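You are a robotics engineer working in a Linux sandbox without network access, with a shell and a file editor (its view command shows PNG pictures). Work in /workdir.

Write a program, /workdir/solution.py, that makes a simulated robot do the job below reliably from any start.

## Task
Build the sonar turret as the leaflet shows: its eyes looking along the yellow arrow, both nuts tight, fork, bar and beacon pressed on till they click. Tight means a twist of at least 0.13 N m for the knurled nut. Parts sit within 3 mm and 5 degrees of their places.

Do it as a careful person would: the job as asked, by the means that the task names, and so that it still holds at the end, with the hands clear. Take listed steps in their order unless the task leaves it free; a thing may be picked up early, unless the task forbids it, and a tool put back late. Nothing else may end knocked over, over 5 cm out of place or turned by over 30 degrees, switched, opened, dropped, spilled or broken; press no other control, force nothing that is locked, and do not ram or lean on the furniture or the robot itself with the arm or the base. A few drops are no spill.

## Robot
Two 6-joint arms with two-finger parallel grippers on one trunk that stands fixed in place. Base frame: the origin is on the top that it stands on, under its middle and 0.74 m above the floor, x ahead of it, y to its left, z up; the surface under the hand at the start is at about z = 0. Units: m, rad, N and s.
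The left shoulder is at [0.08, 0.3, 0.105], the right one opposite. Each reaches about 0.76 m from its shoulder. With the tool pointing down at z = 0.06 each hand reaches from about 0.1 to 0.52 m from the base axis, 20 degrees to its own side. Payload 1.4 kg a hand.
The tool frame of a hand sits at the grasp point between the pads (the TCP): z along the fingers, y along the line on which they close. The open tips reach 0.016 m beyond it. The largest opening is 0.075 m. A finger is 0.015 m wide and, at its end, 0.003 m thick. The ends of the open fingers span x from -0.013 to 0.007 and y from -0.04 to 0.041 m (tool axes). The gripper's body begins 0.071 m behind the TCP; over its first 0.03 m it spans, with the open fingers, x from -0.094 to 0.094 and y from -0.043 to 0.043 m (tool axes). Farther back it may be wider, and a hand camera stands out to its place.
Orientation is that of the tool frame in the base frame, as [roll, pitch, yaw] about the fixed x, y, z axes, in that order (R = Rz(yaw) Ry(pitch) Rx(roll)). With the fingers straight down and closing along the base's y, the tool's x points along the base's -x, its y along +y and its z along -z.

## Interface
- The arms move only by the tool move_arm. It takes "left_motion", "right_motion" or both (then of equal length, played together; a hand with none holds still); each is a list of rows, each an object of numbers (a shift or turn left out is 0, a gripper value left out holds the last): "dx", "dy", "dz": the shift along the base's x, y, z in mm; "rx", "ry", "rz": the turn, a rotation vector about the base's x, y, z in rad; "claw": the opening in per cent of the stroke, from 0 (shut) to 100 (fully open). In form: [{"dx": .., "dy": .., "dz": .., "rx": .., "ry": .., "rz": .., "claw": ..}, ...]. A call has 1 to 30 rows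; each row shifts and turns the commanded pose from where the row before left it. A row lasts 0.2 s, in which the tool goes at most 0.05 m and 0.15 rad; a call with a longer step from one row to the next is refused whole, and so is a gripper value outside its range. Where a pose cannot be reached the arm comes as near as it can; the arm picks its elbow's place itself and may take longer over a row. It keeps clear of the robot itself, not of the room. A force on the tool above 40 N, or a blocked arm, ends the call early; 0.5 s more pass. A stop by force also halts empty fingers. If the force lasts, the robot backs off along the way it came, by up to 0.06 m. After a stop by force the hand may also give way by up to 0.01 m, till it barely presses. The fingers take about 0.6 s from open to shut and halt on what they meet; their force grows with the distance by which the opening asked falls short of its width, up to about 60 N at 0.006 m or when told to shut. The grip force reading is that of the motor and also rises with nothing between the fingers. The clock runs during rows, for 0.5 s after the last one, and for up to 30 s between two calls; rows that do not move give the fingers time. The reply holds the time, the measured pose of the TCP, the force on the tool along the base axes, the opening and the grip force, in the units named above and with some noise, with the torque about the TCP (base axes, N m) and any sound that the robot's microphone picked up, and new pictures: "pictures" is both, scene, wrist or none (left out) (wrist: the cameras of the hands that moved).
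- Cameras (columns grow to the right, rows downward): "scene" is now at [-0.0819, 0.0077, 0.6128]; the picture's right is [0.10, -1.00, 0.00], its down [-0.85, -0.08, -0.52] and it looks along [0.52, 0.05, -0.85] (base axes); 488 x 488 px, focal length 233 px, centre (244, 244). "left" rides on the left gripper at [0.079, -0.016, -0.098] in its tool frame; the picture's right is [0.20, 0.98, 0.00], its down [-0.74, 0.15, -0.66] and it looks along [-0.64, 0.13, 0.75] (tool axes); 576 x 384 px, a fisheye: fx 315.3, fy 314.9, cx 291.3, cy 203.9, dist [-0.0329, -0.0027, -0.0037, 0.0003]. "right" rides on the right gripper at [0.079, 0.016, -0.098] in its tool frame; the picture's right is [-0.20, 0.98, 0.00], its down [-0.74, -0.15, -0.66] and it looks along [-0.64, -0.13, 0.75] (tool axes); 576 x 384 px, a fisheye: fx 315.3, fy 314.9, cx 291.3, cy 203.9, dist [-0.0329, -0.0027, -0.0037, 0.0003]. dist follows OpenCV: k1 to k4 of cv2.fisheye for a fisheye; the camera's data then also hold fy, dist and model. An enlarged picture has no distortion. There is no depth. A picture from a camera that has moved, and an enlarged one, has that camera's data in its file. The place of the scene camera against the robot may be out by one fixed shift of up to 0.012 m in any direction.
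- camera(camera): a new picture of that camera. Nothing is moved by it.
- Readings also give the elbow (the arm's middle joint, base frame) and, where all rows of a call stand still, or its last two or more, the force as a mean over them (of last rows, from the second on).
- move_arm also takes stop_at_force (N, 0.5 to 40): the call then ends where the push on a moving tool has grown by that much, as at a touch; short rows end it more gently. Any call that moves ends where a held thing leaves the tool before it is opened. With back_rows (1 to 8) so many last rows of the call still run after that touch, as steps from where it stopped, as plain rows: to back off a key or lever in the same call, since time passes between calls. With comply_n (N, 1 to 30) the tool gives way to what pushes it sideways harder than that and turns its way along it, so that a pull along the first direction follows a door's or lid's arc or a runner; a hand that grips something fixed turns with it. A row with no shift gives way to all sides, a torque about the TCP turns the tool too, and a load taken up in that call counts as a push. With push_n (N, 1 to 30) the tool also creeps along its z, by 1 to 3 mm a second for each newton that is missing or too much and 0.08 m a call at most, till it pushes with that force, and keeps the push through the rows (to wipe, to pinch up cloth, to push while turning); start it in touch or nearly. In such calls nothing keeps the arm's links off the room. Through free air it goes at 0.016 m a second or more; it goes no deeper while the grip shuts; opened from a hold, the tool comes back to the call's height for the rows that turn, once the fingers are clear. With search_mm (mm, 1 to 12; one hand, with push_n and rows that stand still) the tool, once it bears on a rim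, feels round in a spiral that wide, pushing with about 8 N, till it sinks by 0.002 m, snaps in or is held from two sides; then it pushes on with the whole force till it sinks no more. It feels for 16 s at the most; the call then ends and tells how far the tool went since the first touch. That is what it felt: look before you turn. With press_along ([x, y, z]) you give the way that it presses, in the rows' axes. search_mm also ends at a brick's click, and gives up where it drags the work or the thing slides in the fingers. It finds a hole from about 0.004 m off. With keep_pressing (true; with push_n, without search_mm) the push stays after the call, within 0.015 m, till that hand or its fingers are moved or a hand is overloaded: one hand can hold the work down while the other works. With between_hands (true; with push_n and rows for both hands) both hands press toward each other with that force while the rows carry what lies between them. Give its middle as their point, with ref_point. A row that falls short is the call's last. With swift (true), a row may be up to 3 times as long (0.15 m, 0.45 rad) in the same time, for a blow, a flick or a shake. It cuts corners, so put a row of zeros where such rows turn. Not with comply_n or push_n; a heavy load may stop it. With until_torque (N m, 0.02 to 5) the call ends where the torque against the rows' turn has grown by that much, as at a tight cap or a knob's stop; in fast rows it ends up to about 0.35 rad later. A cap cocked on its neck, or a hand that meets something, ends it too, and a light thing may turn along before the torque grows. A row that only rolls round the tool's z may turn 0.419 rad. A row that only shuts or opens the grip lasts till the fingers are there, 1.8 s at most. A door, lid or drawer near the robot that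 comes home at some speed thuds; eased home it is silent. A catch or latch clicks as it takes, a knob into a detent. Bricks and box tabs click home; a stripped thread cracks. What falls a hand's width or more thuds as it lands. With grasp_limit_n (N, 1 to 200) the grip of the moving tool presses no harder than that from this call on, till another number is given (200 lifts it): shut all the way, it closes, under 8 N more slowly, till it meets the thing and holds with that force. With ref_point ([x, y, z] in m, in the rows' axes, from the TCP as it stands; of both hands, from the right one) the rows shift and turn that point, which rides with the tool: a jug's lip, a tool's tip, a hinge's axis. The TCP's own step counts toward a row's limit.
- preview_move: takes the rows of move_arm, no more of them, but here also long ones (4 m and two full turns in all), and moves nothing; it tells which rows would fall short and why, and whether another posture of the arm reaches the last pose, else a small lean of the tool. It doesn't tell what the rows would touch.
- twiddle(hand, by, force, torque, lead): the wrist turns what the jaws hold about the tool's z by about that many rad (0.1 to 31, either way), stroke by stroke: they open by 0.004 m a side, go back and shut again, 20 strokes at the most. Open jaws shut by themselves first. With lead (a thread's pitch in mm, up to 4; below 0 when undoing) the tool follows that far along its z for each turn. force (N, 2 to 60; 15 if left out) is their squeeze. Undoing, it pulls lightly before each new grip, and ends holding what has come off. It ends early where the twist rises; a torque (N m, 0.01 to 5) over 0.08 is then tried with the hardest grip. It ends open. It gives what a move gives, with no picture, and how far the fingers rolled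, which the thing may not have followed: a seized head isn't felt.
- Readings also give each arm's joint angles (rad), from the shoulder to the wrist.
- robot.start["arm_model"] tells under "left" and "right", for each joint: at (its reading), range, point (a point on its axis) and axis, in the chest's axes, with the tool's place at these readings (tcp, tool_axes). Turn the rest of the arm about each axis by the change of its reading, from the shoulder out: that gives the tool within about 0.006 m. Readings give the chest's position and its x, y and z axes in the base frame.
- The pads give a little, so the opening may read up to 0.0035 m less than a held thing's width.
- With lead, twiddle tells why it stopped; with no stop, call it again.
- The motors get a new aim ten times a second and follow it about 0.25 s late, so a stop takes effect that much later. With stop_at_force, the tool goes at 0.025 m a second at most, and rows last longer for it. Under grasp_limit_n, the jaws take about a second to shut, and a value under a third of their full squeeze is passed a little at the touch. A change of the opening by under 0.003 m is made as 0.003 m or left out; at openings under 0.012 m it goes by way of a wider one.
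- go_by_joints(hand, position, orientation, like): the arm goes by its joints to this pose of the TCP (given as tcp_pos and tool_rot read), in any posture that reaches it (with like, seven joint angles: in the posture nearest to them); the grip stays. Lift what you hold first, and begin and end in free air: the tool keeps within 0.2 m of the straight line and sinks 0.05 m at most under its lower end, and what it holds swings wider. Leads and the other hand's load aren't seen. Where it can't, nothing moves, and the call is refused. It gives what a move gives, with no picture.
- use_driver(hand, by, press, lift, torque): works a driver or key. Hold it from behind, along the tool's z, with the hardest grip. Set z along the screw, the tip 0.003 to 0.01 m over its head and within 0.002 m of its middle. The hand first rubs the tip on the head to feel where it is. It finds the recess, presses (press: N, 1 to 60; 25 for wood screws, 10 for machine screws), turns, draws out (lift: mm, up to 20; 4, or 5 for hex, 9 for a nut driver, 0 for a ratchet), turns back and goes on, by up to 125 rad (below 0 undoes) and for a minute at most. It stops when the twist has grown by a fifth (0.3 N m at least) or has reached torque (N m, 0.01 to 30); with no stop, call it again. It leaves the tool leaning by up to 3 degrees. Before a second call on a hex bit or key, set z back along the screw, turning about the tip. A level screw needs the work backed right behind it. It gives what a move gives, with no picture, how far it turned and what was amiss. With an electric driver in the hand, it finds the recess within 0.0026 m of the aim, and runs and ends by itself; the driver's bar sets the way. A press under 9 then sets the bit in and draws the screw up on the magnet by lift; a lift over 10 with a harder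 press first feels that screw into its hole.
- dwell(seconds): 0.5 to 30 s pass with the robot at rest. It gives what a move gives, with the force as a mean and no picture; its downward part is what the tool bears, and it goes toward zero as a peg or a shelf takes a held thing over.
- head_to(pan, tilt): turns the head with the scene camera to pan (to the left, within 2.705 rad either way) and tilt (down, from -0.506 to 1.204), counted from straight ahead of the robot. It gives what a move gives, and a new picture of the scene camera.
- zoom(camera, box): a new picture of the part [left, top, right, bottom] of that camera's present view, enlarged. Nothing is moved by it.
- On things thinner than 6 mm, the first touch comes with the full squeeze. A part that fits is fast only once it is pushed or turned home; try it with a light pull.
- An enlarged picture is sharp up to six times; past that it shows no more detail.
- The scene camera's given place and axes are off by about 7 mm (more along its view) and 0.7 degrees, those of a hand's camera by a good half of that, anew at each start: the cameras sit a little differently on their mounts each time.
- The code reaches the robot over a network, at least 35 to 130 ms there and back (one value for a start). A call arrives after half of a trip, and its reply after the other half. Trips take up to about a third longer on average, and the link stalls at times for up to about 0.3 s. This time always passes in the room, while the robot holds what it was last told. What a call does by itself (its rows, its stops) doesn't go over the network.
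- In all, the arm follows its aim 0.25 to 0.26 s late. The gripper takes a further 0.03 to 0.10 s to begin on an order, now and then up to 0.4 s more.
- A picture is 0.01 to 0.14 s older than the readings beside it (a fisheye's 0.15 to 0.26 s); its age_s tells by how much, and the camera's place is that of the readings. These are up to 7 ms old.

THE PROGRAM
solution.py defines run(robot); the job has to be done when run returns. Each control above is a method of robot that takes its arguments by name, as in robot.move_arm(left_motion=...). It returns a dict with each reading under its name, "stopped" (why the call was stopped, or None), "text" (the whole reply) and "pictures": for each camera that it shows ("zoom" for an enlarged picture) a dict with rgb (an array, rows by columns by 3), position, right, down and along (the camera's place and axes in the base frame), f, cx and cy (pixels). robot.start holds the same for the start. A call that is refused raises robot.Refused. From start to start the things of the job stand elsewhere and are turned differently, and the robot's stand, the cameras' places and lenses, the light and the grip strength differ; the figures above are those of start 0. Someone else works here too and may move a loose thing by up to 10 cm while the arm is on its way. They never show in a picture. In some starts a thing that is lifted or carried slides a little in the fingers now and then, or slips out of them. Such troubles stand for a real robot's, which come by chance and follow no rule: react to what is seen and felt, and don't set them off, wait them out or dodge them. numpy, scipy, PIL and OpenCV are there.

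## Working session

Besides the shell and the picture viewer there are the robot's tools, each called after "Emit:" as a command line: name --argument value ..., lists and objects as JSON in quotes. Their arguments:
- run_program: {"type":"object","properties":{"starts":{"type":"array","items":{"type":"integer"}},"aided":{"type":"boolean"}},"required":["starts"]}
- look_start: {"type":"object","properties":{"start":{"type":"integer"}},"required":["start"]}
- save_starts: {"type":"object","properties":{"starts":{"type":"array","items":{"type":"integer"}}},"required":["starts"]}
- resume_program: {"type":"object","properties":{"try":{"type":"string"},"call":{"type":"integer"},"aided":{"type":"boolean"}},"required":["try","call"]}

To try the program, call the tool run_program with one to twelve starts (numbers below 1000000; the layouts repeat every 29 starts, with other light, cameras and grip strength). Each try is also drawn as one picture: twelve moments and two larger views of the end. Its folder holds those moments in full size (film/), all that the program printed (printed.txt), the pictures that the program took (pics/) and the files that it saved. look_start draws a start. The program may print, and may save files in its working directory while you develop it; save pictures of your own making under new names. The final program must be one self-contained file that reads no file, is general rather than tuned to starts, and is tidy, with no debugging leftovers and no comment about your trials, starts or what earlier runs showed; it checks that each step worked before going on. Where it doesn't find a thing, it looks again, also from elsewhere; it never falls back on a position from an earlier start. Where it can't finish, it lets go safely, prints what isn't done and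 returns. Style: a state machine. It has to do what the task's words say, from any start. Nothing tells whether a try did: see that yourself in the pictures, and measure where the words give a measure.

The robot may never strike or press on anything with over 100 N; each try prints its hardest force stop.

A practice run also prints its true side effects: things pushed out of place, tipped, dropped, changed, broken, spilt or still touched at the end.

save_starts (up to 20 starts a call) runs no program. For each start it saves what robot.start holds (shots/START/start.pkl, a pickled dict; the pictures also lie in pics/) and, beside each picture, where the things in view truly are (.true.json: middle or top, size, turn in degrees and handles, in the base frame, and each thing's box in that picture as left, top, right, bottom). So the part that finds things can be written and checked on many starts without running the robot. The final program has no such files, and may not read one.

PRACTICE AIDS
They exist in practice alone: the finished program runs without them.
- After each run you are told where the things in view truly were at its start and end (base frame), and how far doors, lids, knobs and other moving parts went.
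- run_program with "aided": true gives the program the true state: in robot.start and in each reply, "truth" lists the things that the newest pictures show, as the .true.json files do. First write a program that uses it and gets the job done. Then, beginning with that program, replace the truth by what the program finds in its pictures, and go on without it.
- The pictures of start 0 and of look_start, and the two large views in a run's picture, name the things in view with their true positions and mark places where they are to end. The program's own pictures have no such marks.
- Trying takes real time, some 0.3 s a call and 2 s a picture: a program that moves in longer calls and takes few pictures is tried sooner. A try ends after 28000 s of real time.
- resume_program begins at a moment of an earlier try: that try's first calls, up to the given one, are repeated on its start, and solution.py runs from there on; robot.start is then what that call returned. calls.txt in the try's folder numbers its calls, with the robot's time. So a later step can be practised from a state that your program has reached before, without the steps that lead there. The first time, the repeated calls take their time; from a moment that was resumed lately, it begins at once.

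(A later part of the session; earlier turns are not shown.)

```bash
cd /workdir; cat dev/p9_plan.py dev/p8_robot.py
```

```text
from p8_robot import *


# ---------------------------------------------------------------- free room for an arm

GAP = 6 * MM
HOVER = 35 * MM


def finger_points(zs, spacing):
    """Points of both fingers: x, y from the pad's face, z, the side, and 1 where the finger stands open."""
    points = []
    for z in zs:
        front, back, inner, outer = (np.interp(-z, -FINGER[:, 0], column) for column in FINGER.T[1:])
        for x, s in itertools.product(np.linspace(back, front, int((front - back) / spacing) + 2), SIDES):
            points += [(x, s * y, z, s, opened) for y, opened in ((inner + 1, 0), (inner, 1), (outer, 1))]
    return np.array(points) * (MM, MM, MM, 1, 1)


def housing_points():
    rack = box((-97, 10), (-45, 45), (-100, -52), 'black')
    motor = lathe(at(-44), [(34, -200), (34, -100)], 'black', sides=10)
    camera = box((72, 101), (-32, 32), (-125, -96), 'black')
    stick = box((10, 72), (-18, 18), (-125, -95), 'black')
    return np.pad(np.vstack([skin(solid, 16 * MM) for solid in (rack, motor, camera, stick)]), ((0, 0), (0, 2)))


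TIPS = finger_points(np.arange(16, -15, -3), 5)
BODY = np.vstack([finger_points((-22, -31, -40, -49), 12), housing_points()])
WRIST = np.vstack([skin(lathe(at(74), [(31, 30), (31, 86)], 'black', sides=8), 22 * MM),
                   grid((30, 50), (-22, 22), (40, 86)) * MM])
GIRTH = 0.04 * np.vstack([circle(Z, 8), 0.7 * (circle(Z, 8) - Z), -Z])


def gripper_points(T, points, width, gap):
    """The points for a stack of tool poses, with the fingers gap off a thing of the width."""
    spread = points[:, 3] * (np.reshape(width, (-1, 1)) / 2 + points[:, 4] * gap)
    return apply(T, points[:, :3]) + spread[..., None] * T[:, None, :3, 1]


def way_up(T):
    """The direction nearest to upward in which open fingers slip off a thing."""
    return unit(Z - T[..., :3, 1] * T[..., 2:3, 1])


def shortfall(value, wanted):
    return np.clip(1 - value / wanted, 0, None)


class Space:
    """Judges tool poses and paths by the room that they leave. Costs are infinite where there is none."""

    def __init__(self, terrain):
        self.terrain = terrain
        self.tight = terrain.widened(1)
        self.close = self.tight.widened(3)
        self.near = self.close.widened(4)
        self.wide = self.near.widened(6).widened(6)

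    def body_room(self, arm, q, width, gap, load=()):
        """Clearance of the arm and the gripper's body under a small and a large side margin."""
        frames = arm.skeleton(q)
        shoulder, elbow, wrist, neck = frames[1:5, :, None, :3, 3]
        body = gripper_points(frames[-1], BODY, width, gap)
        along = np.clip(((body[:, ::4] - shoulder) * (elbow - shoulder)).sum(-1) / LINKS[2, 2] ** 2, 0, 1)
        from_upper_arm = norm(body[:, ::4] - shoulder - along[..., None] * (elbow - shoulder)).min(1) - 0.05
        spine = np.concatenate([elbow + (wrist - elbow) * np.linspace(0.3, 1, 7)[:, None],
                                (wrist + neck) / 2, neck], 1)
        points = [body, apply(frames[3], WRIST), (spine[:, :, None] + GIRTH).reshape(len(q), -1, 3)]
        points = np.concatenate(points + ([apply(frames[-1], load)] if len(load) else []), 1)
        return [np.minimum(side.clearances(points).min(1), from_upper_arm) for side in (self.near, self.wide)]

    def costs(self, arm, T, width, gap=GAP, headroom=HOVER):
        """Of a stack of poses at which the fingers take or leave a thing."""
        width, costs = np.broadcast_to(width, len(T)), np.full(len(T), np.inf)
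        i = np.flatnonzero((T[:, 2, 2] < -0.2) & (np.abs(T[:, 2, 1]) < 0.7))
        q = arm.posture(T[i])
        reach = np.minimum(leeway(q), leeway(arm.posture(shifted(T[i], headroom * Z))))
        i, q, reach = (a[reach > 0.04] for a in (i, q, reach))
        tips = gripper_points(T[i], TIPS, width[i], gap)
        touch = np.minimum(self.tight.clearances(tips), self.tight.clearances(
            tips + 12 * MM * way_up(T[i])[:, None])).min(1)
        i, q, reach, tips, touch = (a[touch > 0.3 * MM] for a in (i, q, reach, tips, touch))
        if len(i):
            near, wide = self.body_room(arm, q, width[i], gap)
            costs[i] = (np.where(near > 2 * MM, 0, np.inf) + 2 * shortfall(reach, 0.3) ** 2
                        + shortfall(touch, 2.5 * MM) + 1.5 * (self.close.clearances(tips).min(1) < 0)
                        + shortfall(near, 10 * MM) + 0.7 * (wide < 0)
                        + 0.4 * q[:, 4] ** 2 + 0.05 * q[:, 5] ** 2 + 0.7 * (1 + T[i, 2, 2]) + 4 * T[i, 2, 1] ** 2)
        return costs

    def hover(self, arm, T, load, least=0.0):
        """The nearest pose over T from which the hand may swing away. load is points in the tool's frame."""
        rises = np.arange(least, 0.09, 5 * MM)
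        tools = shifted(np.array([T] * len(rises)), rises[:, None] * way_up(T))
        q = arm.posture(tools)
        reached = np.logical_and.accumulate(leeway(q) > 0.02)
        if not reached.any():
            return T
        room = self.body_room(arm, q[reached], arm.width, 0, load)[0]
        return tools[np.minimum(room, 10 * MM).argmax()]

    def path(self, arm, goal, load):
        """Postures through which the arm gets to the goal."""
        def lifts(q):
            T = forward(arm.base, q)
            raised = [inverse(arm.base, shifted(T, h * Z)) for h in (0.03, 0.06, 0.1, 0.16)]
            raised += [q - a * np.eye(6)[1] for a in (0.2, 0.45, 0.8)] + [(q + PARKED['left']) / 2]
            return [[]] + [[p] for p in raised if leeway(p) > 0.02]

        def cost(route):
            q = np.vstack([np.linspace(a, b, int(np.abs(b - a).max() / 0.05) + 2)
                           for a, b in zip([arm.q] + route, route)])
            near, wide = self.body_room(arm, q, arm.width, 0, load)
            tips = arm.skeleton(q)[-1, :, :3, 3]
            from_ends = np.minimum(norm(tips - tips[0]), norm(tips - tips[-1]))
            danger = (shortfall(near, np.minimum(0.02, min(near[0], near[-1]) / 2 + from_ends / 4).clip(MM)) * 10
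                      + shortfall(wide, 0.03).clip(0, 2) * np.minimum(from_ends / 0.05, 1))
            return 2 * danger.max() + norm(np.diff(tips, axis=0)).sum() + 0.03 * len(route), near.min(), near[[0, -1]]

        routes = [a + b + [goal] for a in lifts(arm.q) for b in lifts(goal)]
        (_, least, ends), route = min(((cost(route), route) for route in routes), key=lambda pair: pair[0][0])
        if least < min(0, *ends) - 2 * MM:
            raise Trouble(f'no free way for the {arm.side} arm')
        return route


# ---------------------------------------------------------------- ways to hold the parts

PITCH_STEP = 7.5 * DEG
LEANS = np.arange(-2, 3)
LEAN_COSTS = 0.35 * LEANS ** 2
REGRIP_COST, HELPER_COST = 4.0, 3.0


class Grips:
    """A table of tool poses in a part's frame, with a column for each pitch about the closing line.
    Holds are (closing line, point between the pads, width, how far the tips may pass that point, cost).
    Stands are the ways up on which the part may be set down."""

    def __init__(self, name, holds, stands, force):
        self.kind, self.holds, self.stands, self.force = KINDS[name], holds, unit(stands), force

    def table(self):
        poses, widths, costs = [], [], []
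        for axis, point, width, depths, cost in self.holds:
            for depth, y in itertools.product(depths, (axis, -axis)):
                z = Y if axis is Z else -Z
                start = pose(np.array([np.cross(y, z), y, z]).T, point * MM)
                poses.append([start @ turn(k * PITCH_STEP * Y) @ shift(at(-1.1, 0, depth - 16) * MM)
                              for k in range(48)])
                widths.append([width * MM] * 48)
                costs.append([cost + 0.15 * (depths[0] - depth)] * 48)
        poses, widths, costs = np.array(poses), np.array(widths), np.array(costs)
        for row in range(len(poses)):
            bite = self.bite(poses[row], widths[row, 0])
            costs[row] += np.where(bite > 1.8 * MM, 3 * shortfall(bite, 4.5 * MM), np.inf)
        points = gripper_points(poses.reshape(-1, 4, 4), BODY, widths, GAP)
        for solid in self.kind.shape.solids:
            near = np.argwhere(norm(points - solid.centre) < solid.radius)
            inside = (points[tuple(near.T)] @ solid.planes[:, :3].T + solid.planes[:, 3]).max(1) < 0
            costs.flat[near[inside, 0]] = np.inf
        return poses, widths, costs

    def bite(self, tools, width):
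        """How far the part's faces reach in between the pads; nothing where a wider piece is in the way."""
        x, y, z = np.moveaxis((self.kind.shape.skin - tools[:, None, :3, 3]) @ tools[:, :3, :3] / MM, -1, 0)
        inside = np.min([FINGER[0, 0] - z, FINGER[0, 1] - x, x - np.interp(-z, -FINGER[:, 0], FINGER[:, 2])], 0)
        free = np.where(np.abs(y) > width / MM / 2 + 0.8, inside, -9).max(1) < -1.5
        return MM * free * np.min([np.where(s * y > width / MM / 2 - 0.7, inside, -1).max(1) for s in SIDES], 0)

    def variants(self, T):
        """All poses in which the part looks and works the same as at T."""
        if not self.kind.is_round:
            return T @ np.array(self.kind.alike)
        level = np.arctan2(T[2, 1], T[2, 0]) if abs(T[2, 2]) < 0.9 else 0.0
        return T @ np.array([turn((level + spin) * Z) for spin in np.arange(0, 360, 15) * DEG])

    def rate(self, space, arm, T, gap=GAP):
        """For each grip its cost with the part at T, and the tool's pose."""
        poses, widths, costs = self.table
        tools = self.variants(T)[:, None, None] @ poses
        usable = np.broadcast_to(np.isfinite(costs), tools.shape[:3])
        rated = np.full(usable.shape, np.inf)
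        rated[usable] = space.costs(arm, tools[usable], np.broadcast_to(widths, usable.shape)[usable], gap)
        return rated.min(0), np.take_along_axis(tools, rated.argmin(0)[None, ..., None, None], 0)[0]

    def placings(self, terrain, spots):
        """Poses in which the part may be set down at the spots."""
        shape, found = self.kind.shape, []
        for up, spot in itertools.product(self.stands, spots):
            yaws = 1 if self.kind.is_round and abs(up[2]) > 0.9 else 12
            for yaw in np.arange(yaws) * 30 * DEG:
                R = rot(yaw * Z) @ rot(swing(up, Z))
                found.append(terrain.rest(shape, pose(R, spot - R @ shape.centre)))
        return found


GRIPS = {grips.kind.name: grips for grips in (
    Grips('foot', [(Y, at(0, 0, 25), 27.2, (11, 8), 0)], [Z], 45),
    Grips('servo', [(Y, at(0, 0, 29), 20, (7, 5), 0), (Y, at(0, 0, 17), 20, (7, 4), 0),
                    (X, at(0, 0, 27.5), 54, (6, 4, 2), 0.3), (X, at(0, 0, 14), 40, (6, 3), 0.3),
                    (Z, at(-8, 0, 18.3), 36.6, (6, 3), 0.5)], [Z, Y, -Y], 35),
    Grips('plate', [(Y, at(0, 0, 2), 35.6, (5, 3, 1), 0)], [Z], 35),
    Grips('nut', [(Y, at(0, 0, 8), 19.5, (6, 4, 2), 0)], [Z, Y], 30),
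    Grips('fork', [(X, at(0, 0, 24), 57.8, (6, 4, 2, 0), 0), (Y, at(0, 0, 11.8), 15.8, (4, 2), 0.5),
                   (Z, at(0, 0, 6.9), 13.8, (4, 2), 1)], [(0, 1, -0.07)], 35),
    Grips('sensor', [(X, at(0, 0, 21), 46, (4, 2, 0, -1), 0), (X, at(0, -7.5, 13), 38.9, (3, 1), 0),
                     (Z, at(0, 0, 13.5), 27, (4, 2), 0)], [Y, -Y, (0, 0.39, 0.92)], 40),
    Grips('bar', [(Y, at(0, 0, 6), 16, (4, 2), 0), (X, at(0, 0, 4), 62, (2, 0), 0.5),
                  (Z, at(0, 0, 8), 16, (5, 2), 0.5)], [Z, Y], 35),
    Grips('beacon', [(Y, at(0, 0, 16), 17.5, (6, 4, 2), 0)], [(0, 1, -0.05)], 35))}


def free_spots(terrain, radius, arms, count):
    """Level places with room for a thing of the radius, handy for the arms and some way apart."""
    coarse = terrain.widened(2).heights[::4, ::4]
    rough = cv2.morphologyEx(coarse, cv2.MORPH_GRADIENT, np.ones((3, 3))) > MM
    level = ~rough & (coarse < BOARD_TOP + MM) & terrain.usable[::4, ::4]
    room = 4 * MM * cv2.distanceTransform(level.astype(np.uint8), cv2.DIST_L2, 5)
    cells = np.argwhere(room > radius)
    points = np.c_[cells * 4 * MM + terrain.CORNER, coarse[tuple(cells.T)]]
    merits = np.minimum(room[tuple(cells.T)] - radius, 0.05)
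    for arm in arms:
        merits -= 8 * (norm(points[:, :2] - apply(arm.parent.pose, arm.base)[:2]) - 0.28) ** 2
    spots = []
    while len(spots) < count and np.isfinite(merits).any():
        spots.append(points[merits.argmax()])
        merits[norm(points - spots[-1]) < 0.07] = -np.inf
    return spots


class Plan:
    """The cheapest chain of picks that brings a part into a grip in which it can be put where it belongs.
    finish holds, for each arm, the cost of ending in each grip."""

    def __init__(self, grips, space, finish, T, shunned=()):
        self.grips, self.space, self.finish, self.onward, self.stops = grips, space, finish, dict(finish), []
        self.first = {arm: grips.rate(space, arm, T) for arm in finish}
        for arm, row, column in shunned:
            self.first[arm][0][row, (column + LEANS) % 48] += 3
        for arm in finish:
            self.first[arm][0][:] += 0 if np.isfinite(finish[arm]).any() else HELPER_COST
        if self.best()[0] > REGRIP_COST + 1:
            self.add_stops()

    def best(self):
        """The cost of the whole chain, and the arm, grip and tool pose of its first pick."""
        options = []
        for arm, (costs, tools) in self.first.items():
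            total = costs + self.grips.table[2] + self.onward[arm]
            grip = np.unravel_index(total.argmin(), total.shape)
            options.append((total[grip], arm, grip, tools[grip]))
        return min(options, key=lambda option: option[0])

    def add_stops(self):
        """Allows for setting the part down and taking it anew, up to three times."""
        finish = self.finish
        takers = [arm for arm in finish if np.isfinite(finish[arm]).any()]
        nearest = min(finish, key=lambda arm: self.first[arm][0].min())
        arms = [arm for arm in finish if arm in takers or arm is nearest]
        spots = free_spots(self.space.terrain, self.grips.kind.shape.radius + 0.012, arms, 3)
        poses = self.grips.placings(self.space.terrain, spots)
        if not poses:
            return
        rated = {arm: np.array([self.grips.rate(self.space, arm, T)[0] for T in poses]) for arm in arms}
        for _ in range(3):
            rest = REGRIP_COST + np.min([(rated[arm] + self.grips.table[2] + self.onward[arm]).min((1, 2))
                                         for arm in arms], 0)
            for arm in arms:
                setting = (rated[arm] + rest[:, None, None]).min(0)
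                self.onward[arm] = np.min([finish[arm]] + [np.roll(setting, lean, 1) + cost
                                                           for lean, cost in zip(LEANS, LEAN_COSTS)], 0)
        self.stops = [(cost, T) for cost, T in zip(rest, poses) if np.isfinite(cost)]

    def set_down(self, arm, held, width):
        """For a part whose pose in the tool's frame is held: the cost of going on by way of a stop,
        the tool's pose there, and the pose in which the part will come to rest."""
        options = [(np.inf, None, None)]
        shape = self.grips.kind.shape
        for rest, T in self.stops:
            tools = self.grips.variants(T) @ inv(held)
            tools = tools[np.abs(tools[:, 2, 1]) < 0.2]
            middle, ground = apply(T, shape.centre), apply(T, shape.vertices)[:, 2].min()
            for lean, cost in zip(LEANS, LEAN_COSTS) if len(tools) else ():
                leaning = np.array([turn(lean * PITCH_STEP * tool[:3, 1], middle) @ tool for tool in tools])
                leaning[:, 2, 3] += ground - apply(leaning @ held, shape.vertices)[..., 2].min(1)
                costs = self.space.costs(arm, leaning, width, GAP / 2)
                options.append((rest + cost + costs.min(), leaning[costs.argmin()], tools[costs.argmin()] @ held))
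        return min(options, key=lambda option: option[0])
from p5_kin import *
from p7_belief import *


# ---------------------------------------------------------------- the robot's cameras and arms

STROKE = 0.075
ROW_KEYS, ROW_UNITS = ('dx', 'dy', 'dz', 'rx', 'ry', 'rz'), np.repeat([MM, 1], 3)
PARKED = {'left': np.array([0, -0.25, -1.05, 1.3, 0, 0]), 'right': np.array([0, -1.0, 0.7, 1.25, 0, 0])}

# Sections of a finger along the tool's z: z, front x, back x, inner y, outer y.
FINGER = np.array([(16, 7, -4.73, -0.18, 2.77), (-4.24, 5.89, -22.79, 0.28, 6.78), (-36, 6.59, -53.78, 2.8, 17.26),
                   (-49, 7, -97, 4, 26)])


class Trouble(Exception):
    """A step did not go as it should."""


@functools.lru_cache(8)
def finger_shape(width):
    solids = []
    for s in SIDES:
        corners = [[(x, s * (width / MM / 2 + y), z) for x, y in
                    ((front, inner), (front, outer), (back, inner), (back, inner + 1.5))]
                   for z, front, back, inner, outer in FINGER]
        solids += [Solid(a + b, 'black') for a, b in zip(corners, corners[1:])]
    return Shape(solids, floor=-24 * MM)


def read_tool(reply, side):
    return pose(Rotation.from_euler('xyz', reply[side + '_tool_rot']).as_matrix(), reply[side + '_tcp_pos'])


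def straight_rows(step, pace=0.045):
    """Equal rows for a shift and a turn, each shifting by no more than the pace."""
    n = int(max(norm(step[:3]) / pace, norm(step[3:]) / 0.145)) + 1
    return [dict(zip(ROW_KEYS, (step / ROW_UNITS / n).tolist()))] * n


def rows_through(poses):
    return [row for A, B in zip(poses, poses[1:]) for row in straight_rows(difference(B, A))]


class Link:
    """The line to the robot; keeps the arms' readings fresh and counts the snaps that are heard."""

    def __init__(self, robot):
        self.robot, self.arms, self.reply, self.snaps = robot, [], robot.start, 0

    def __call__(self, control, **arguments):
        try:
            self.reply = getattr(self.robot, control)(**arguments)
        except self.robot.Refused as refusal:
            raise Trouble(f'{control} was refused: {refusal}')
        self.snaps += any(sound in str(self.reply.get('heard')) for sound in ('snap', 'click'))
        for arm in self.arms if control != 'zoom' else ():
            arm.read(self.reply)
        return self.reply


class Fingers(Frame):
    name = 'fingers'

    @property
    def shape(self):
        return finger_shape(self.parent.width)


class HandCamera(Frame):
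    def __init__(self, belief, arm, picture):
        super().__init__(belief, arm, inv(arm.read_pose) @ camera_pose(picture), spreads(3.5, 0.35))
        self.arm, self.bias = arm, 0.0
        self.focal, self.centre = np.array([picture['f'], picture['fy']]), np.array([picture['cx'], picture['cy']])
        self.distortion, self.size = picture['dist'], np.array(picture['rgb'].shape[1::-1])

    def pixels(self, seen):
        """Of points in the camera's frame, in its fisheye picture."""
        angle = np.arctan2(norm(seen[..., :2]), seen[..., 2])[..., None]
        bent = angle * (1 + sum(k * angle ** (2 * i + 2) for i, k in enumerate(self.distortion)))
        return self.centre + self.focal * bent * unit(seen[..., :2])

    def view(self, points, margin):
        """An enlarged picture of the points, with a margin (m) round them."""
        seen = apply(inv(self.pose), points)
        pixels = np.clip(self.pixels(seen), 0, self.size)
        low, high = pixels.min(0), pixels.max(0)
        side = np.clip((high - low).max() + 2 * margin * self.focal[0] / norm(seen).min(), 160, self.size[1])
        corner = np.clip((low + high - side) / 2, 0, self.size - side)
        bounds = [*corner.tolist(), *(corner + side).tolist()]
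        picture = self.arm.link('zoom', camera=self.arm.side, box=bounds)['pictures']['zoom']
        view = View(picture, self.pose, self.bias)
        self.bias = view.bias
        return view


class Arm(Frame):
    """The frame is the tool's. Each joint is off its reading by a fixed amount, by play that
    changes as it moves, and by a flex that grows with its load's lever."""

    OFFSET = np.array([1.5, 1.5, 1.5, 1.5, 1.5, 3.5]) * DEG
    PLAY = np.array([0.15, 0.15, 0.15, 0.3, 0.3, 0.4]) * DEG
    FLEX, FLEX_SPREAD = np.full(6, 3 * DEG), np.full(6, 2 * DEG)
    WEIGHT_AT = np.array([-0.044, 0, -0.11])
    STIFFNESS = np.array([80, 80, 80, 10, 10, 10])

    def __init__(self, belief, stand, link, side):
        self.link, self.side, self.base = link, side, BASES[side]
        self.errors = np.array([np.zeros(6), np.zeros(6), self.FLEX])
        self.q = inverse(self.base, read_tool(link.reply, side))
        super().__init__(belief, stand, None, np.diag(np.square(np.r_[self.OFFSET, self.PLAY, self.FLEX_SPREAD])))
        self.read(link.reply)
        self.command, self.gripping = self.read_pose, False
        link.arms.append(self)
        self.camera = HandCamera(belief, self, link.reply['pictures'][side])
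        self.fingers = Fingers(belief, self, np.eye(4), spreads(0, 0), finger_shape(STROKE).centre)

    def read(self, reply):
        self.read_pose, self.width = read_tool(reply, self.side), reply[self.side + '_grip_width']
        q = inverse(self.base, self.read_pose)
        q = np.where(np.isnan(q), self.q, q)
        travel = np.maximum(np.abs(q - self.q) - 0.001, 0)
        kept = np.exp(-(travel + 0.2 * travel.max()) / 0.1)
        play = np.arange(6, 12) + self.slots.start
        self.belief.P[play] *= kept[:, None]
        self.belief.P[:, play] *= kept
        self.belief.P[play, play] += (1 - kept ** 2) * self.PLAY ** 2
        self.errors[1] *= kept
        self.q, self.levers = q, self.levers_at(q)
        self.correct(np.zeros(18))

    def levers_at(self, q):
        frames = joint_frames(self.base, q)
        return -jacobian(frames, apply(frames[-1], self.WEIGHT_AT))[2]

    def bend(self, levers):
        return self.errors[0] + self.errors[1] + self.errors[2] * levers

    def correct(self, step):
        self.errors += step.reshape(3, 6)
        self.frames = joint_frames(self.base, self.q + self.bend(self.levers))
        self.local = self.frames[-1]

    def own_slope(self, point):
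        J = jacobian(self.parent.pose @ self.frames, point)
        return np.c_[J, J, J * self.levers]

    def posture(self, T):
        """The readings at which the tool truly has the pose, or each of a stack of poses."""
        q = inverse(self.base, inv(self.parent.pose) @ T)
        return q - self.bend(self.levers_at(q) if q.ndim == 1 else self.levers)

    def skeleton(self, q):
        """The joints' frames in the room at these readings."""
        return self.parent.pose @ joint_frames(self.base, q + self.bend(self.levers))

    def play(self, rows, **options):
        """Runs rows; gives the last reply."""
        for first in range(0, len(rows), 30):
            reply = self.link('move_arm', **{self.side + '_motion': rows[first:first + 30]}, **options)
            if reply['stopped'] or 'leant on' in reply['text']:
                self.command = self.read_pose
                raise Trouble(f"the {self.side} arm was stopped: {reply['stopped'] or 'it touched something'}")
            for row in rows[first:first + 30]:
                self.command = nudge(self.command, np.array([row.get(key, 0) for key in ROW_KEYS]) * ROW_UNITS)
        return reply

    def move(self, rows, **options):
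        """Runs rows in free air. Where they end is what later presses are reckoned from."""
        self.play(rows, **options)
        self.command = self.read_pose

    def follow(self, postures):
        """Goes by its joints through the postures, with a breath at each."""
        rows = []
        for a, b in zip([self.q] + postures, postures):
            poses = forward(self.base, np.linspace(a, b, 21))
            steps = np.array([difference(B, A) for A, B in zip(poses, poses[1:])])
            n = int(21 * max(norm(steps[:, :3]).max() / 0.045, norm(steps[:, 3:]).max() / 0.14)) + 1
            rows += rows_through(forward(self.base, np.linspace(a, b, n + 1))) + [{}]
        self.move(rows)
        if np.abs(self.q - postures[-1]).max() > 0.15:
            raise Trouble(f'the {self.side} arm fell short')

    def way_to(self, T):
        """The shift and turn, as read, that bring the tool truly to the pose."""
        q = self.posture(T)
        if leeway(q) < -0.01:
            raise Trouble(f"a pose is out of the {self.side} arm's reach")
        return difference(forward(self.base, q), self.read_pose)

    def glide(self, T, within=1.5 * MM, pace=15 * MM, tries=3):
        """Goes straight to the pose, and again by what it missed. Gives what it misses in the end."""
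        for left in range(tries, -1, -1):
            step = self.way_to(T)
            missed = max(norm(step[:3]), 0.04 * norm(step[3:]))
            if missed < within or not left:
                return missed
            self.move(straight_rows(step, pace) + [{}])

    def strained(self, T, force, point):
        """The command under which the tool, at the pose, presses with a force (a vector) at a point."""
        q = self.posture(T)
        if leeway(q) < -0.01:
            raise Trouble(f"a pose is out of the {self.side} arm's reach")
        return forward(self.base, q + force @ jacobian(self.skeleton(q), point)[:3] / self.STIFFNESS)

    def press(self, T, force=ORIGIN, point=ORIGIN, pace=4 * MM):
        """Makes for the pose without minding what it misses, to press there with the force."""
        return self.play(straight_rows(difference(self.strained(T, force, point), self.command), pace) + [{}] * 2)

    def trace(self, poses, forces, point):
        """Presses on its way through the poses, one a row."""
        commands = [self.strained(T, force, point) for T, force in zip(poses, forces)]
        return self.play(rows_through([self.command] + commands) + [{}] * 2)

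    def open(self, width):
        if self.gripping or abs(width - self.width) > 1.5 * MM:
            self.gripping = False
            self.move([{'claw': 100 * min(width / STROKE, 1)}])

    def shut(self, force, width):
        """Grips a thing of the width."""
        self.gripping = True
        self.play([{'claw': 0}], grasp_limit_n=force)
        if not -4 * MM < self.width - width < 2.5 * MM:
            raise Trouble(f'the {self.side} fingers closed to {self.width / MM:.0f} mm, not {width / MM:.0f} mm')
```

```bash
cd /workdir; cat dev/pa_bench.py dev/p7_belief.py dev/watch.py solution.py lg.sh
```

```text
from p9_plan import *


# ---------------------------------------------------------------- the workplace, and looking at it

NAMES = ('foot', 'servo', 'plate', 'nut', 'nut', 'fork', 'sensor', 'bar', 'beacon')
DOWN = np.diag([-1.0, 1, -1])
FOUND, CLEAR = 0.5, 0.66

# Round the board, as x span, y span and height: the walls, the spools, the shirt and the sloping leaflet.
KEEP_OUT = [((-0.9, 0.9), (0.32, 0.6), 1.0), ((-0.9, -0.585), (-0.45, 0.6), 1.0), ((0.63, 0.9), (-0.45, 0.6), 1.0),
            ((0.54, 0.65), (-0.45, 0.32), 0.15), ((-0.6, -0.34), (-0.18, 0.14), 0.135)]
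KEEP_OUT += [((-0.212, 0.212), (0.135 + h / 2, 0.33), h + 0.01) for h in np.arange(0, 0.27, 0.01)]
WORK_AREA = (-0.36, 0.36), (-0.27, 0.17)


class Bench:
    def __init__(self, robot):
        self.link, self.belief = Link(robot), Belief()
        self.room = Frame(self.belief, None, np.eye(4), spreads(0, 0))
        self.stand = Frame(self.belief, self.room, np.eye(4), spreads((15, 15, 1), (0.2, 0.2, 0.8)))
        self.left, self.right = self.arms = [Arm(self.belief, self.stand, self.link, side) for side in BASES]
        self.parts = [Part(self.belief, name) for name in NAMES]
        self.foot = self.parts[0]
        self.board = self.ground = self.overlook = None
        self.boxes = []

    def bodies(self, without=()):
        """What may hide a part."""
        bodies = [(part.shape, part.pose) for part in self.parts if part.known and part not in without]
        return bodies + [(shape, shift(-1.5 * MM * Z) @ self.board) for shape in (BOARD, HOLDERS, RISERS)]

    def terrain(self, without=()):
        terrain = self.ground.copy()
        for base in BASES.values():
            terrain.block(apply(self.stand.pose, base + grid((-0.04, 0.04), (-0.102, 0.102), (0,))), 0.008)
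            terrain.block(apply(self.stand.pose, base + 0.052 * circle(Z, 12)), 0.17)
        terrain.block(apply(self.stand.pose, 0.06 * circle(Z, 12)), 0.04)
        terrain.block(apply(self.stand.pose, 0.032 * circle(Z, 12)), 1.0)
        for part in self.parts:
            if part.known and part.parent not in self.arms and part not in without:
                terrain.stamp(part.shape, part.pose)
        return terrain

    def space(self, without=()):
        return Space(self.terrain(without))

    # -------- with the scene camera

    def aim_head(self):
        """Turns the head to the board and finds it. The board's level defines the room."""
        board = outline_board(View(self.link.robot.start['pictures']['scene']))[0]
        for pan in (0.0, 0.5, -0.5) if board is None else (np.arctan2(board[1, 3], board[0, 3] + 0.13), 0.0):
            view = View(self.link('head_to', pan=float(pan), tilt=1.0)['pictures']['scene'])
            board, scale = outline_board(view)
            if board is None or not 0.85 < scale < 1.15:
                continue
            self.boxes = tile_boxes(view, apply(board, grid(*WORK_AREA, (0,))))
            view = self.overview()
            board, share = level_on_board(view)
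            if share > 0.4:
                area = Terrain()
                area.block(apply(board, grid(*WORK_AREA, (0,))), 1)
                self.board, self.overlook, self.ground = board, view.T, Terrain(usable=area.heights > 0)
                for shape in (BOARD, HOLDERS, RISERS):
                    self.ground.stamp(shape, board)
                for xs, ys, height in KEEP_OUT:
                    self.ground.block(apply(board, grid(xs, ys, (0,))), height)
                return view
        raise Trouble('the parts board is not to be seen')

    def overview(self):
        tiles = [self.link('zoom', camera='scene', box=box)['pictures']['zoom'] for box in self.boxes]
        return View(stitch(tiles), self.overlook)

    def may_lie_at(self, point):
        x, y, _ = apply(inv(self.board), point)
        return abs(x) < 0.42 and -0.4 < y < (0.15 if abs(x) < 0.24 else 0.3)

    def find(self, view, parts, doubt, hidden=(), ground=None):
        """Looks in a view for parts that are lost or may have moved. Gives those that it finds."""
        known = [(part.shape, part.pose) for part in self.parts if part.known and part not in parts]
        known += [(HOLDERS, self.board), *hidden]
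        found = []
        for name, T, _ in detect(view, [part.name for part in parts], ground or self.ground, known, self.may_lie_at):
            middle = apply(T, SHAPES[name].centre)
            part = min((part for part in parts if part.name == name and part not in found),
                       key=lambda part: norm(part.middle - middle) if part.known else 0.02)
            if not part.known or norm(part.middle - middle) > 8 * MM:
                part.put(self.room, T, doubt)
            found.append(part)
        return found

    def survey(self, view):
        """Brings the places of the foot and of all loose parts up to date."""
        foot = self.foot
        if not foot.known or colour_agreement(foot.kind, view, foot.pose, self.bodies([foot])) < 0.45:
            self.find(view, [foot], spreads(1.5, 3))
        self.find(view, [part for part in self.parts[1:] if part.parent in (None, self.room)], spreads(2, 4))
        if lost := [part for part in self.parts[1:] if not part.parent]:
            self.find(view, lost, spreads(4, 10), ground=self.terrain())

    # -------- with a hand's camera

    def match(self, arm, view, thing, extra=0.0, starts=None):
        """Fits a part or the fingers to a hand's view, near where they are believed to be."""
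        view.T = arm.camera.pose
        others = self.bodies([thing]) + ([] if thing is arm.fingers else [(arm.fingers.shape, arm.pose)])
        doubt = self.belief.doubt(arm.camera, thing) + extra
        per_mm = view.f * MM / norm(thing.middle - view.T[:3, 3])
        reach = min(3 * np.sqrt(np.linalg.eigvalsh(doubt[:3, :3])[-1]) + MM, 0.05)
        blur = np.sqrt(np.linalg.eigvalsh(doubt[3:, 3:])[-1]) * thing.shape.radius
        first = int(np.clip(per_mm * (0.6 + blur / MM), 4, 14))
        reaches = [r for r in (first, 9, 6) if r <= first] + [4, 3, 2]
        fits = [Fit(thing.pose, 0.0, None, None)]
        for start in [thing.pose] if starts is None else starts:
            for _, T in slide(view, thing.shape, [start], others, reach / MM * per_mm, max(1, round(per_mm / 2))):
                fits.append(fit(thing.shape, T, view, others, reaches, 4 * doubt + spreads(0.3, 0.5), start))
        return max(fits, key=lambda result: result.share)

    def accept(self, arm, thing, result):
        """Takes a fit into the belief. If it is far from what was believed, the thing has moved."""
        depth = (thing.middle - arm.camera.middle) * (0.002 + 0.15 * MM / thing.shape.radius)
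        noise = result.noise + spreads(0.1, 0.25) + block_diag(np.outer(depth, depth), np.zeros((3, 3)))
        if thing is not arm.fingers and thing.kind.is_round:
            noise[3:, 3:] += np.outer(result.pose[:3, 2], result.pose[:3, 2])
        pivot = shift(thing.pivot)
        if thing is not arm.fingers:
            thing.loosen(spreads(0.1, 0.15))
        error = difference(result.pose @ pivot, thing.pose @ pivot) + result.rest
        surprise = error @ np.linalg.solve(self.belief.doubt(arm.camera, thing) + noise, error)
        if surprise > 12 and thing is not arm.fingers:
            thing.loosen(np.outer(error, error) * surprise / 12 + (spreads(5, 5) if surprise > 40 else spreads(0.5, 0.5)))
        self.belief.measure(arm.camera, thing, result.pose, noise, result.rest)

    def sight(self, arm, view, thing, extra=0.0):
        result = self.match(arm, view, thing, extra)
        if result.share > FOUND:
            self.accept(arm, thing, result)
        return result.share > FOUND

    def picture(self, arm, things, margin=6 * MM):
        margin += 2 * max(np.sqrt(np.diag(self.belief.doubt(arm.camera, thing))[:3].max()) for thing in things)
        return arm.camera.view(np.vstack([apply(thing.pose, thing.shape.vertices) for thing in things]), margin)

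    def look(self, arm, things):
        """One picture of the things; tells for each whether it is where it is believed to be."""
        view = self.picture(arm, things)
        return [self.sight(arm, view, thing) for thing in things]

    def identify(self, arm, part):
        """Looks at a loose part, which may lie otherwise than believed. Tells whether it was found."""
        for widely in (False, True):
            if widely:
                part.parent = None
                if not self.look_round(arm, [part], part.middle):
                    return False
            view = self.picture(arm, [part], 10 * MM)
            result = self.match(arm, view, part, spreads(1.5, 4), [part.pose @ twin for twin in part.kind.twins])
            if result.share > (FOUND if widely else CLEAR):
                if part.kind.turn_from(result.pose, part.pose) > 15 * DEG:
                    part.put(self.room, result.pose, spreads(4, 10))
                self.accept(arm, part, result)
                return True
        part.parent = None
        return False

    def look_round(self, arm, parts, point):
        """Looks for lost parts in a wide picture round a point. Gives those that it finds."""
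        view, fingers = arm.camera.view(point[None], 0.2), [(arm.fingers.shape, arm.pose)]
        return (self.find(view, parts, spreads((5, 5, 2), 8), fingers)
                or self.find(view, parts, spreads(5, 10), fingers, self.terrain()))

    def look_in_hand(self, arm, part):
        """Finds how a part sits in the fingers, where it may have slid or swung."""
        if self.look(arm, [part])[0]:
            return True
        view = self.picture(arm, [part], 15 * MM)
        pads = apply(arm.pose, 0.01 * Z)
        starts = [turn(angle * DEG * arm.pose[:3, 1], pads) @ part.pose for angle in range(-90, 91, 15)]
        result = self.match(arm, view, part, spreads(3, 6), starts)
        if result.share > CLEAR:
            part.put(arm, result.pose, spreads(2, 5))
            self.accept(arm, part, result)
        return result.share > CLEAR

    def vantages(self, arm, space, point, distance):
        """Costs and postures from which a hand's camera has the point in view."""
        attitudes = [rot(yaw * Z) @ rot(pitch * Y) @ DOWN
                     for yaw, pitch in grid(range(0, 360, 30), (15, 0, -20, -40)) * DEG]
        tools = np.array([pose(R, point - R[:, 2] * distance) for R in attitudes])
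        costs = space.costs(arm, shifted(tools, -0.015 * Z), STROKE, 0.015)
        return costs[np.isfinite(costs)], arm.posture(tools[np.isfinite(costs)])

    def load(self, arm, sweep=False):
        """Points of the fingertips and of what they hold, in the tool's frame."""
        held = [apply(part.local, part.shape.skin[::7]) for part in self.parts if part.parent is arm]
        widths = [arm.width] if held or not sweep else np.linspace(0, STROKE, 6)
        return np.vstack([*gripper_points(np.array([np.eye(4)] * len(widths)), TIPS[::5], widths, 0), *held])

    def rise(self, arm, space, least=0.0):
        """Goes up till it is clear of what is near."""
        arm.glide(space.hover(arm, arm.pose, self.load(arm, True), least), 3 * MM, 0.012, 1)

    def travel(self, arm, space, goal):
        self.rise(arm, space)
        arm.follow(space.path(arm, goal, self.load(arm)))
        for part in self.parts:
            if part.parent is arm:
                part.loosen(spreads(0.7, 1))

    def approach(self, arm, space, T, least=HOVER, opening=None):
        """Goes to a free place over a pose."""
        if opening is not None:
            self.rise(arm, space, 0.0)
            arm.open(opening)
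        self.travel(arm, space, arm.posture(space.hover(arm, T, self.load(arm), least)))

    def park(self, arm):
        if np.abs(arm.q - PARKED[arm.side]).max() > 0.2:
            self.travel(arm, self.space(), PARKED[arm.side])

    def calibrate(self, arm, marks):
        """Finds where a hand's camera sits, from its fingers, and how the arm errs, from views of parts."""
        space, visited = self.space(), []
        for distance, width in ((0.13, STROKE), (0.1, 0.035), (0.1, 0.06), (0.09, None)):
            costs, postures = self.vantages(arm, space, marks[0].middle, distance)
            if not len(costs):
                continue
            novelty = np.min([norm((postures - q) * (1, 1, 1, 2, 1, 1)) for q in visited] or [0], 0)
            self.travel(arm, space, postures[(costs - np.minimum(novelty, 1.5)).argmin()])
            if width:
                arm.open(width)
                tips = arm.fingers.shape.vertices[arm.fingers.shape.vertices[:, 2] > -0.01]
                self.sight(arm, arm.camera.view(apply(arm.pose, tips), 0.01), arm.fingers)
            else:
                arm.move([{}])
            if any(self.look(arm, marks)):
                visited.append(arm.q)
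        return len(visited) > 1


def tile_boxes(view, corners):
    """Boxes for enlarged pictures that together cover an area of the scene camera's view."""
    outline = cv2.convexHull(view.project(corners).astype(np.float32))
    side = view.size[0] * view.f / 1050
    low, high = np.maximum(outline.min((0, 1)), 0), np.minimum(outline.max((0, 1)), view.size)
    counts = np.minimum(np.ceil((high - low) / (side - 2)), (view.size - 2) // (side - 2)).astype(int)
    first = np.clip((low + high - counts * (side - 2)) / 2, 0, view.size - counts * (side - 2) - 2)
    boxes = []
    for corner in first + grid(*map(range, counts)) * (side - 2):
        square = cv2.convexHull((corner + side * grid((0, 1), (0, 1))).astype(np.float32))
        if cv2.intersectConvexConvex(outline, square)[0] > 30:
            boxes.append([*corner.tolist(), *(corner + side).tolist()])
    return boxes
from p6_find import *


# ---------------------------------------------------------------- what is believed about all poses

class Belief:
    """A Kalman filter over the errors of all frames: the arms, the cameras and the parts."""

    def __init__(self):
        self.frames, self.P = [], np.zeros((0, 0))

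    def add(self, frame, covariance):
        self.frames.append(frame)
        self.P = block_diag(self.P, covariance)
        return slice(len(self.P) - len(covariance), len(self.P))

    def doubt(self, base, frame):
        """The covariance of a frame's pose against another's, in the room's axes."""
        H = frame.slope(frame.middle) - base.slope(frame.middle)
        return H @ self.P @ H.T

    def measure(self, base, frame, T, noise, rest=0.0):
        """Takes in that the frame stands at T, nudged by rest, if base is where it is believed."""
        relative = inv(base.pose) @ T @ shift(frame.pivot)
        applied = np.zeros(len(self.P))
        for _ in range(3):
            H = frame.slope(frame.middle) - base.slope(frame.middle)
            gain = np.linalg.solve(H @ self.P @ H.T + noise, H @ self.P).T
            error = difference(base.pose @ relative, frame.pose @ shift(frame.pivot)) + rest
            step = gain @ (error + H @ applied) - applied
            applied += step
            for each in self.frames:
                each.correct(step[each.slots])
        kept = np.eye(len(self.P)) - gain @ H
        self.P = kept @ self.P @ kept.T + gain @ noise @ gain.T


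class Frame:
    """An uncertain pose that rides on a parent frame. Its errors count in its own axes, about its pivot."""

    def __init__(self, belief, parent, local, covariance, pivot=ORIGIN):
        self.belief, self.parent, self.local, self.pivot = belief, parent, local, pivot
        self.slots = belief.add(self, covariance)

    @property
    def pose(self):
        return self.parent.pose @ self.local if self.parent else self.local

    @property
    def known(self):
        return True

    @property
    def middle(self):
        return apply(self.pose, self.pivot)

    def own_slope(self, point):
        R = self.pose[:3, :3]
        return np.block([[R, np.cross(R.T, point - self.middle).T], [0 * R, R]])

    def slope(self, point):
        """How a point of the frame shifts, and the frame turns, with each of the belief's errors."""
        H = self.parent.slope(point) if self.parent else np.zeros((6, len(self.belief.P)))
        H[:, self.slots] += self.own_slope(point)
        return H

    def correct(self, step):
        self.local = self.local @ shift(step[:3]) @ turn(step[3:], self.pivot)

    def loosen(self, covariance):
        """Adds doubt, given in the room's axes."""
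        back = self.own_slope(self.middle).T
        self.belief.P[self.slots, self.slots] += back @ covariance @ back.T

    def attach(self, parent):
        """Lets it ride on another frame from where it is."""
        before, T = self.slope(self.middle), self.pose
        self.parent, self.local = parent, inv(parent.pose) @ T
        change = np.eye(len(self.belief.P))
        change[self.slots] += self.own_slope(self.middle).T @ (before - self.slope(self.middle))
        self.belief.P = change @ self.belief.P @ change.T

    def put(self, parent, T, covariance):
        """Forgets where it was."""
        self.parent, self.local = parent, inv(parent.pose) @ T
        self.belief.P[self.slots] = self.belief.P[:, self.slots] = 0
        self.loosen(covariance)


class Part(Frame):
    def __init__(self, belief, name):
        self.name, self.kind, self.shape = name, KINDS[name], SHAPES[name]
        super().__init__(belief, None, np.eye(4), spreads(0, 0), self.shape.centre)

    @property
    def known(self):
        return bool(self.parent) and self.parent.known
"""dev: runs the Job with logging"""
import functools,traceback,builtins
from harness import *
import pc_job,pb_hands,p9_plan,pa_bench
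from pc_job import *
cv2.setNumThreads(1)
def wrap(cls,name,before=None,after=None):
    f=getattr(cls,name)
    @functools.wraps(f)
    def g(self,*a,**k):
        if before:before(self,*a,**k)
        r=f(self,*a,**k)
        if after:after(self,r,*a,**k)
        return r
    setattr(cls,name,g)
def clock():return getattr(S,'r',{}).get('clock',0)
def pp(T):return f'{np.round(T[:3,3]*1e3)} up{np.round(T[2,:3],2)} yaw {np.degrees(np.arctan2(T[1,0],T[0,0])):.0f}'
for n in 'wake measure search settle fetch deliver put_back insert fasten recover give_up finish'.split():
    wrap(Job,n,lambda s,n=n:log(f'== {n} {s.joint and s.joint.title} t={clock():.0f} cpu={time.process_time():.0f}'))
def ck(s):
    if s.joint and not s.held and s.joint.part.parent is not s.joint.base and getattr(S,'ckj',None) is not s.joint and s.calibrated:
        S.ckj=s.joint;save(s,s.joint.part.name)
wrap(Job,'choose',ck)
def best(s,r):
    if getattr(S,'lastplan',None)!=(id(s),len(s.stops)) and (s.stops or r[0]<=REGRIP_COST+1):S.lastplan=(id(s),len(s.stops));log(f'plan {r[0]:.2f} {r[1].side}',tuple(map(int,r[2])),'toolz',r[3][:3,2],'stops',len(s.stops))
wrap(Plan,'best',None,best)
wrap(Bench,'find',None,lambda s,r,view,parts,*a,**k:[log('  find',p.name,pp(p.pose) if p in r else 'NOT FOUND') for p in parts])
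wrap(Bench,'survey',lambda s,v:cv2.imwrite(f'survey{S.n:03d}.jpg',v.rgb[...,::-1]))
def lr(s,r,arm,parts,point):
    os.makedirs('fits',exist_ok=True)
wrap(Bench,'identify',None,lambda s,r,arm,p:log('  identify',p.name,r,pp(p.pose)))
wrap(Arm,'shut',None,lambda s,r,f,w:log(f'  shut {s.width*1e3:.1f}/{w*1e3:.1f}') if f!=NUT_GRIP else None)
wrap(Hands,'set_down',lambda s,arm,p,tool,T:log('  set_down',p.name,pp(T),'toolz',tool[:3,2]))
wrap(Hands,'wiggle',None,lambda s,r,arm,j,*a,**k:log('  wiggle',j.offset()*U))
wrap(Hands,'inspect',None,lambda s,r,arm,j:log('  inspect',r,j.offset()*U))
wrap(Hands,'offer',lambda s,arm,j:log('  offer toolz',arm.pose[:3,2],'q',arm.q))
def tr(s,r,poses,forces,point):
    if s.gripping and abs(s.width-.019)<.002 and abs(s.q[5])<.7 and np.allclose(forces[0],forces[-1]):log(f"  twist {r[s.side+'_ft_torque'][2]:.2f} roll {s.q[5]:.2f}")
wrap(Arm,'trace',None,tr)
def pr(s,r,T,force=ORIGIN,point=ORIGIN,pace=0):
    if norm(force)>3:log(f'  press {norm(force):.0f}',difference(s.pose,T)[:3]*1e3,r.get(s.side+'_mean force'))
wrap(Arm,'press',None,pr)
pc_job.print=lambda *a:(log('PRINT',*a),builtins.print(*a))
def go(robot,resume=None):
    try:
        if resume:
            job=restore(resume,Proxy(robot));S.r=robot.start;S.ckj=job.joint
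            for arm in job.arms:arm.read(robot.start);arm.command=arm.read_pose
            job.wake=job.choose
        else:job=Job(Proxy(robot))
        job.run()
        log('END',clock())
    except Exception:
        log('CRASH',traceback.format_exc()[-900:])
import os;os.environ['OMP_NUM_THREADS']='1';os.environ['OPENBLAS_NUM_THREADS']='1'
import sys;sys.path.insert(0,'/workdir/dev')
import watch
RESUME=None
def run(robot):watch.go(robot,RESUME)
#!/bin/bash
# lg.sh [run] : compact log
d=$(ls -d /workdir/runs/${1:-*}* | tail -1); sed -e 's/ doubt.*//' -e 's/np.int64//g' -e 's/  */ /g' -e 's/\(\.[0-9][0-9]\)[0-9]*/\1/g' -e 's/\[ /[/g' $d/log.txt | cut -c1-${W:-170}
```

```bash
cd /workdir; W=150 ./lg.sh 045_start0 | grep -v 'see ' | head -120; ls runs/045_start0
```

```text
[0] == wake the servo t=0 cpu=0
[10] find foot [306. 109. 14.] up[-0. 0.01 1. ] yaw -135
[10] find servo [404. 284. 11.] up[-0. -0.01 1. ] yaw -52
[10] find plate [455. 186. 23.] up[0.01 0.02 1. ] yaw 45
[10] find nut [528. 241. 11.] up[0.04 0.01 1. ] yaw 3
[10] find nut [445. 111. 11.] up[0.07 0.01 1. ] yaw 1
[10] find fork [283. 193. 26.] up[-0.11 0.9 -0.43] yaw -152
[10] find sensor [213. 54. 23.] up[-0.02 1. 0.08] yaw 166
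[10] find bar [265. -132. 11.] up[0.01 -0.02 1. ] yaw 36
[10] find beacon [189. 243. 10.] up[-0.05 0.99 -0.1 ] yaw 21
[10] == measure the servo t=6 cpu=6
[32] checkpoint servo
[32] == settle the servo t=37 cpu=8
[35] identify foot True [306. 108. 14.] up[0.01 0.01 1. ] yaw -135
[41] shut 27.1/27.2
[43] set_down foot [314. 375. 3.] up[0. 0. 1.] yaw -135 toolz [0. -0. -1.]
[51] identify foot True [314. 375. 3.] up[-0. -0. 1.] yaw -134
[51] == settle the servo t=63 cpu=10
[51] == fetch the servo t=63 cpu=10
[51] plan 2.45 left (11, 0) toolz [-0.01 -0.01 -1. ] stops 0
[54] identify servo True [403. 284. 11.] up[0. -0. 1.] yaw -52
[61] shut 53.1/54.0
[62] == deliver the servo t=75 cpu=11
[63] set_down servo [364. 210. 11.] up[0. 0. 1.] yaw -150 toolz [0. 0. -1.]
[70] identify servo True [364. 211. 11.] up[0. 0.01 1. ] yaw -150
[70] == fetch the servo t=88 cpu=13
[70] plan 0.03 left (1, 0) toolz [0. -0.01 -1. ] stops 0
[74] identify servo True [364. 211. 11.] up[0. 0.01 1. ] yaw -150
[80] shut 19.5/20.0
[81] == deliver the servo t=101 cpu=14
[84] == insert the servo t=104 cpu=15
[84] offer toolz [0.01 0. -1. ] q [0.34 0.16 0.24 1.16 0.01 -0.34]
[86] inspect True [0.08 1.17 28.98 0.27 -0. 0.04]
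[89] wiggle [0.75 0.36 12.83 0.25 -0.16 0.16]
[90] inspect True [0.61 0.33 12.81 0.16 -0.12 0.17]
[91] wiggle [-0.49 -0.32 0.93 0.17 -0.01 0.06]
[94] == fasten the servo t=121 cpu=15
[95] inspect True [0.05 -0.08 0.54 -0.02 0.28 -0.22]
[96] inspect True [0.09 -0.16 0.02 -0.01 0.14 -0.22]
[96] checkpoint plate
[96] == fetch the plate t=121 cpu=16
[96] plan 0.08 left (0, 47) toolz [0.09 0.11 -0.99] stops 0
[100] identify plate True [455. 187. 23.] up[-0.01 -0.01 1. ] yaw 45
[107] shut 35.0/35.6
[108] == deliver the plate t=134 cpu=16
[111] == insert the plate t=137 cpu=17
[111] offer toolz [0.1 0.09 -0.99] q [0.32 0.04 0.34 1.05 0.07 -0.37]
[113] inspect True [0.14 0.98 24.07 -0.01 -0.02 0.03]
[116] wiggle [0.09 -0.38 6.57 -0.23 -0.48 -0.02]
[117] inspect True [1.28 -0.02 5.86 -0.34 -0.74 -0.22]
[118] wiggle [0.24 0.21 0.54 -0.23 -0.33 -0.29]
[121] == fasten the plate t=155 cpu=18
[122] inspect True [0.07 -0.24 1.02 -0.13 -0.46 -0.23]
[123] inspect True [-0.32 -0.38 0.24 -0.11 -0.28 -0.2 ]
[123] checkpoint nut
[123] == fetch the first nut t=155 cpu=18
[123] plan 0.43 left (2, 47) toolz [0.15 -0.04 -0.99] stops 0
[127] identify nut True [527. 241. 11.] up[0.01 -0. 1. ] yaw 3
[134] shut 18.8/19.5
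[135] == deliver the first nut t=169 cpu=19
[138] == insert the first nut t=173 cpu=20
[138] offer toolz [0.12 0.03 -0.99] q [0.19 -0.08 0.46 1.05 0.02 0.03]
[140] inspect True [0.86 -1.23 21.59 2.19 3.03 -0. ]
[143] wiggle [1.09 0.46 6.37 0.02 -0.27 0. ]
[144] inspect True [1.23 -0.32 6.28 0.15 -0.27 0. ]
[145] wiggle [1.16 -0.36 6.27 -0.31 -0.42 0. ]
[146] wiggle [0.58 -1.08 5.95 -0.4 -0.35 0. ]
[149] == fasten the first nut t=193 cpu=20
[150] inspect True [0.27 0.13 5.09 0.83 0.19 -0. ]
[154] inspect True [0.12 0.07 4.99 0.8 -0.04 0. ]
[158] twist 0.00 roll 0.11
[163] inspect True [0.14 0.1 4.69 0.75 -0.17 0. ]
[166] twist 0.02 roll 0.11
[171] inspect True [0.13 0.09 4.49 0.66 -0.2 0. ]
[174] twist 0.04 roll 0.10
[179] inspect True [0.16 0.12 4.06 0.65 -0.18 0. ]
[183] twist 0.05 roll 0.10
[188] inspect True [-0.01 0.17 3.49 0.58 -0.2 0. ]
[191] twist 0.05 roll 0.11
[196] inspect True [0.05 0.22 3.01 0.59 -0.16 0. ]
[199] twist 0.02 roll 0.11
[204] inspect True [0.05 0.23 2.82 0.55 -0.24 0. ]
[207] twist 0.03 roll 0.12
[212] inspect True [-0.08 0.28 2.3 0.48 -0.31 0. ]
[216] twist 0.02 roll 0.11
[221] inspect True [-0.18 0.33 1.69 0.43 -0.33 0. ]
[225] twist 0.02 roll 0.12
[230] inspect True [-0.24 0.37 1.32 0.45 -0.39 0. ]
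[233] twist 0.04 roll 0.11
[238] inspect True [-0.3 0.38 0.91 0.42 -0.47 0. ]
[242] twist 0.07 roll 0.11
[247] inspect True [-0.37 0.4 0.61 0.41 -0.45 0. ]
[250] twist 0.30 roll 0.08
[251] twist 0.20 roll 0.19
[252] twist 0.15 roll 0.30
[253] twist 0.22 roll 0.39
[254] twist 0.31 roll 0.49
[257] PRINT the first nut withstood 0.31 N m
[258] inspect True [0.11 -0.18 -0.04 0.05 -0.03 0. ]
[258] checkpoint nut
[258] == fetch the second nut t=423 cpu=25
[258] plan 0.35 left (3, 47) toolz [0.2 -0.02 -0.98] stops 0
[262] identify nut True [444. 111. 12.] up[0.01 -0.01 1. ] yaw 1
[269] shut 18.5/19.5
[270] == deliver the second nut t=437 cpu=26
[273] == insert the second nut t=441 cpu=27
[273] offer toolz [0.07 0.12 -0.99] q [0.38 0.18 0.16 1.11 0.09 -0.55]
[275] inspect True [2.14 -0.86 18.09 -0.13 -0.61 0. ]
[278] wiggle [0.69 0.74 5.37 0.35 0.11 -0. ]
[279] inspect True [0.76 0.77 5.86 0.2 0.04 -0. ]
[282] == fasten the second nut t=455 cpu=27
[283] inspect True [0.11 0.42 5.11 -0.18 0.09 0. ]
[283] PRINT fasten: there is no room to turn the second nut
[283] == recover the second nut t=455 cpu=27
[285] == fasten the second nut t=457 cpu=27
[286] inspect True [0.23 0.46 5.31 -0.09 0.32 0. ]
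[286] PRINT fasten: there is no room to turn the second nut
[286] == recover the second nut t=457 cpu=28
[288] == fasten the second nut t=460 cpu=28
[289] inspect True [0.2 0.43 5.35 -0.12 0.49 0. ]
calls.txt
ck_032_servo.pkl
ck_096_plate.pkl
ck_123_nut.pkl
ck_258_nut.pkl
film
film.png
fits
log.txt
pics
printed.txt
solution.py
survey010.jpg
```

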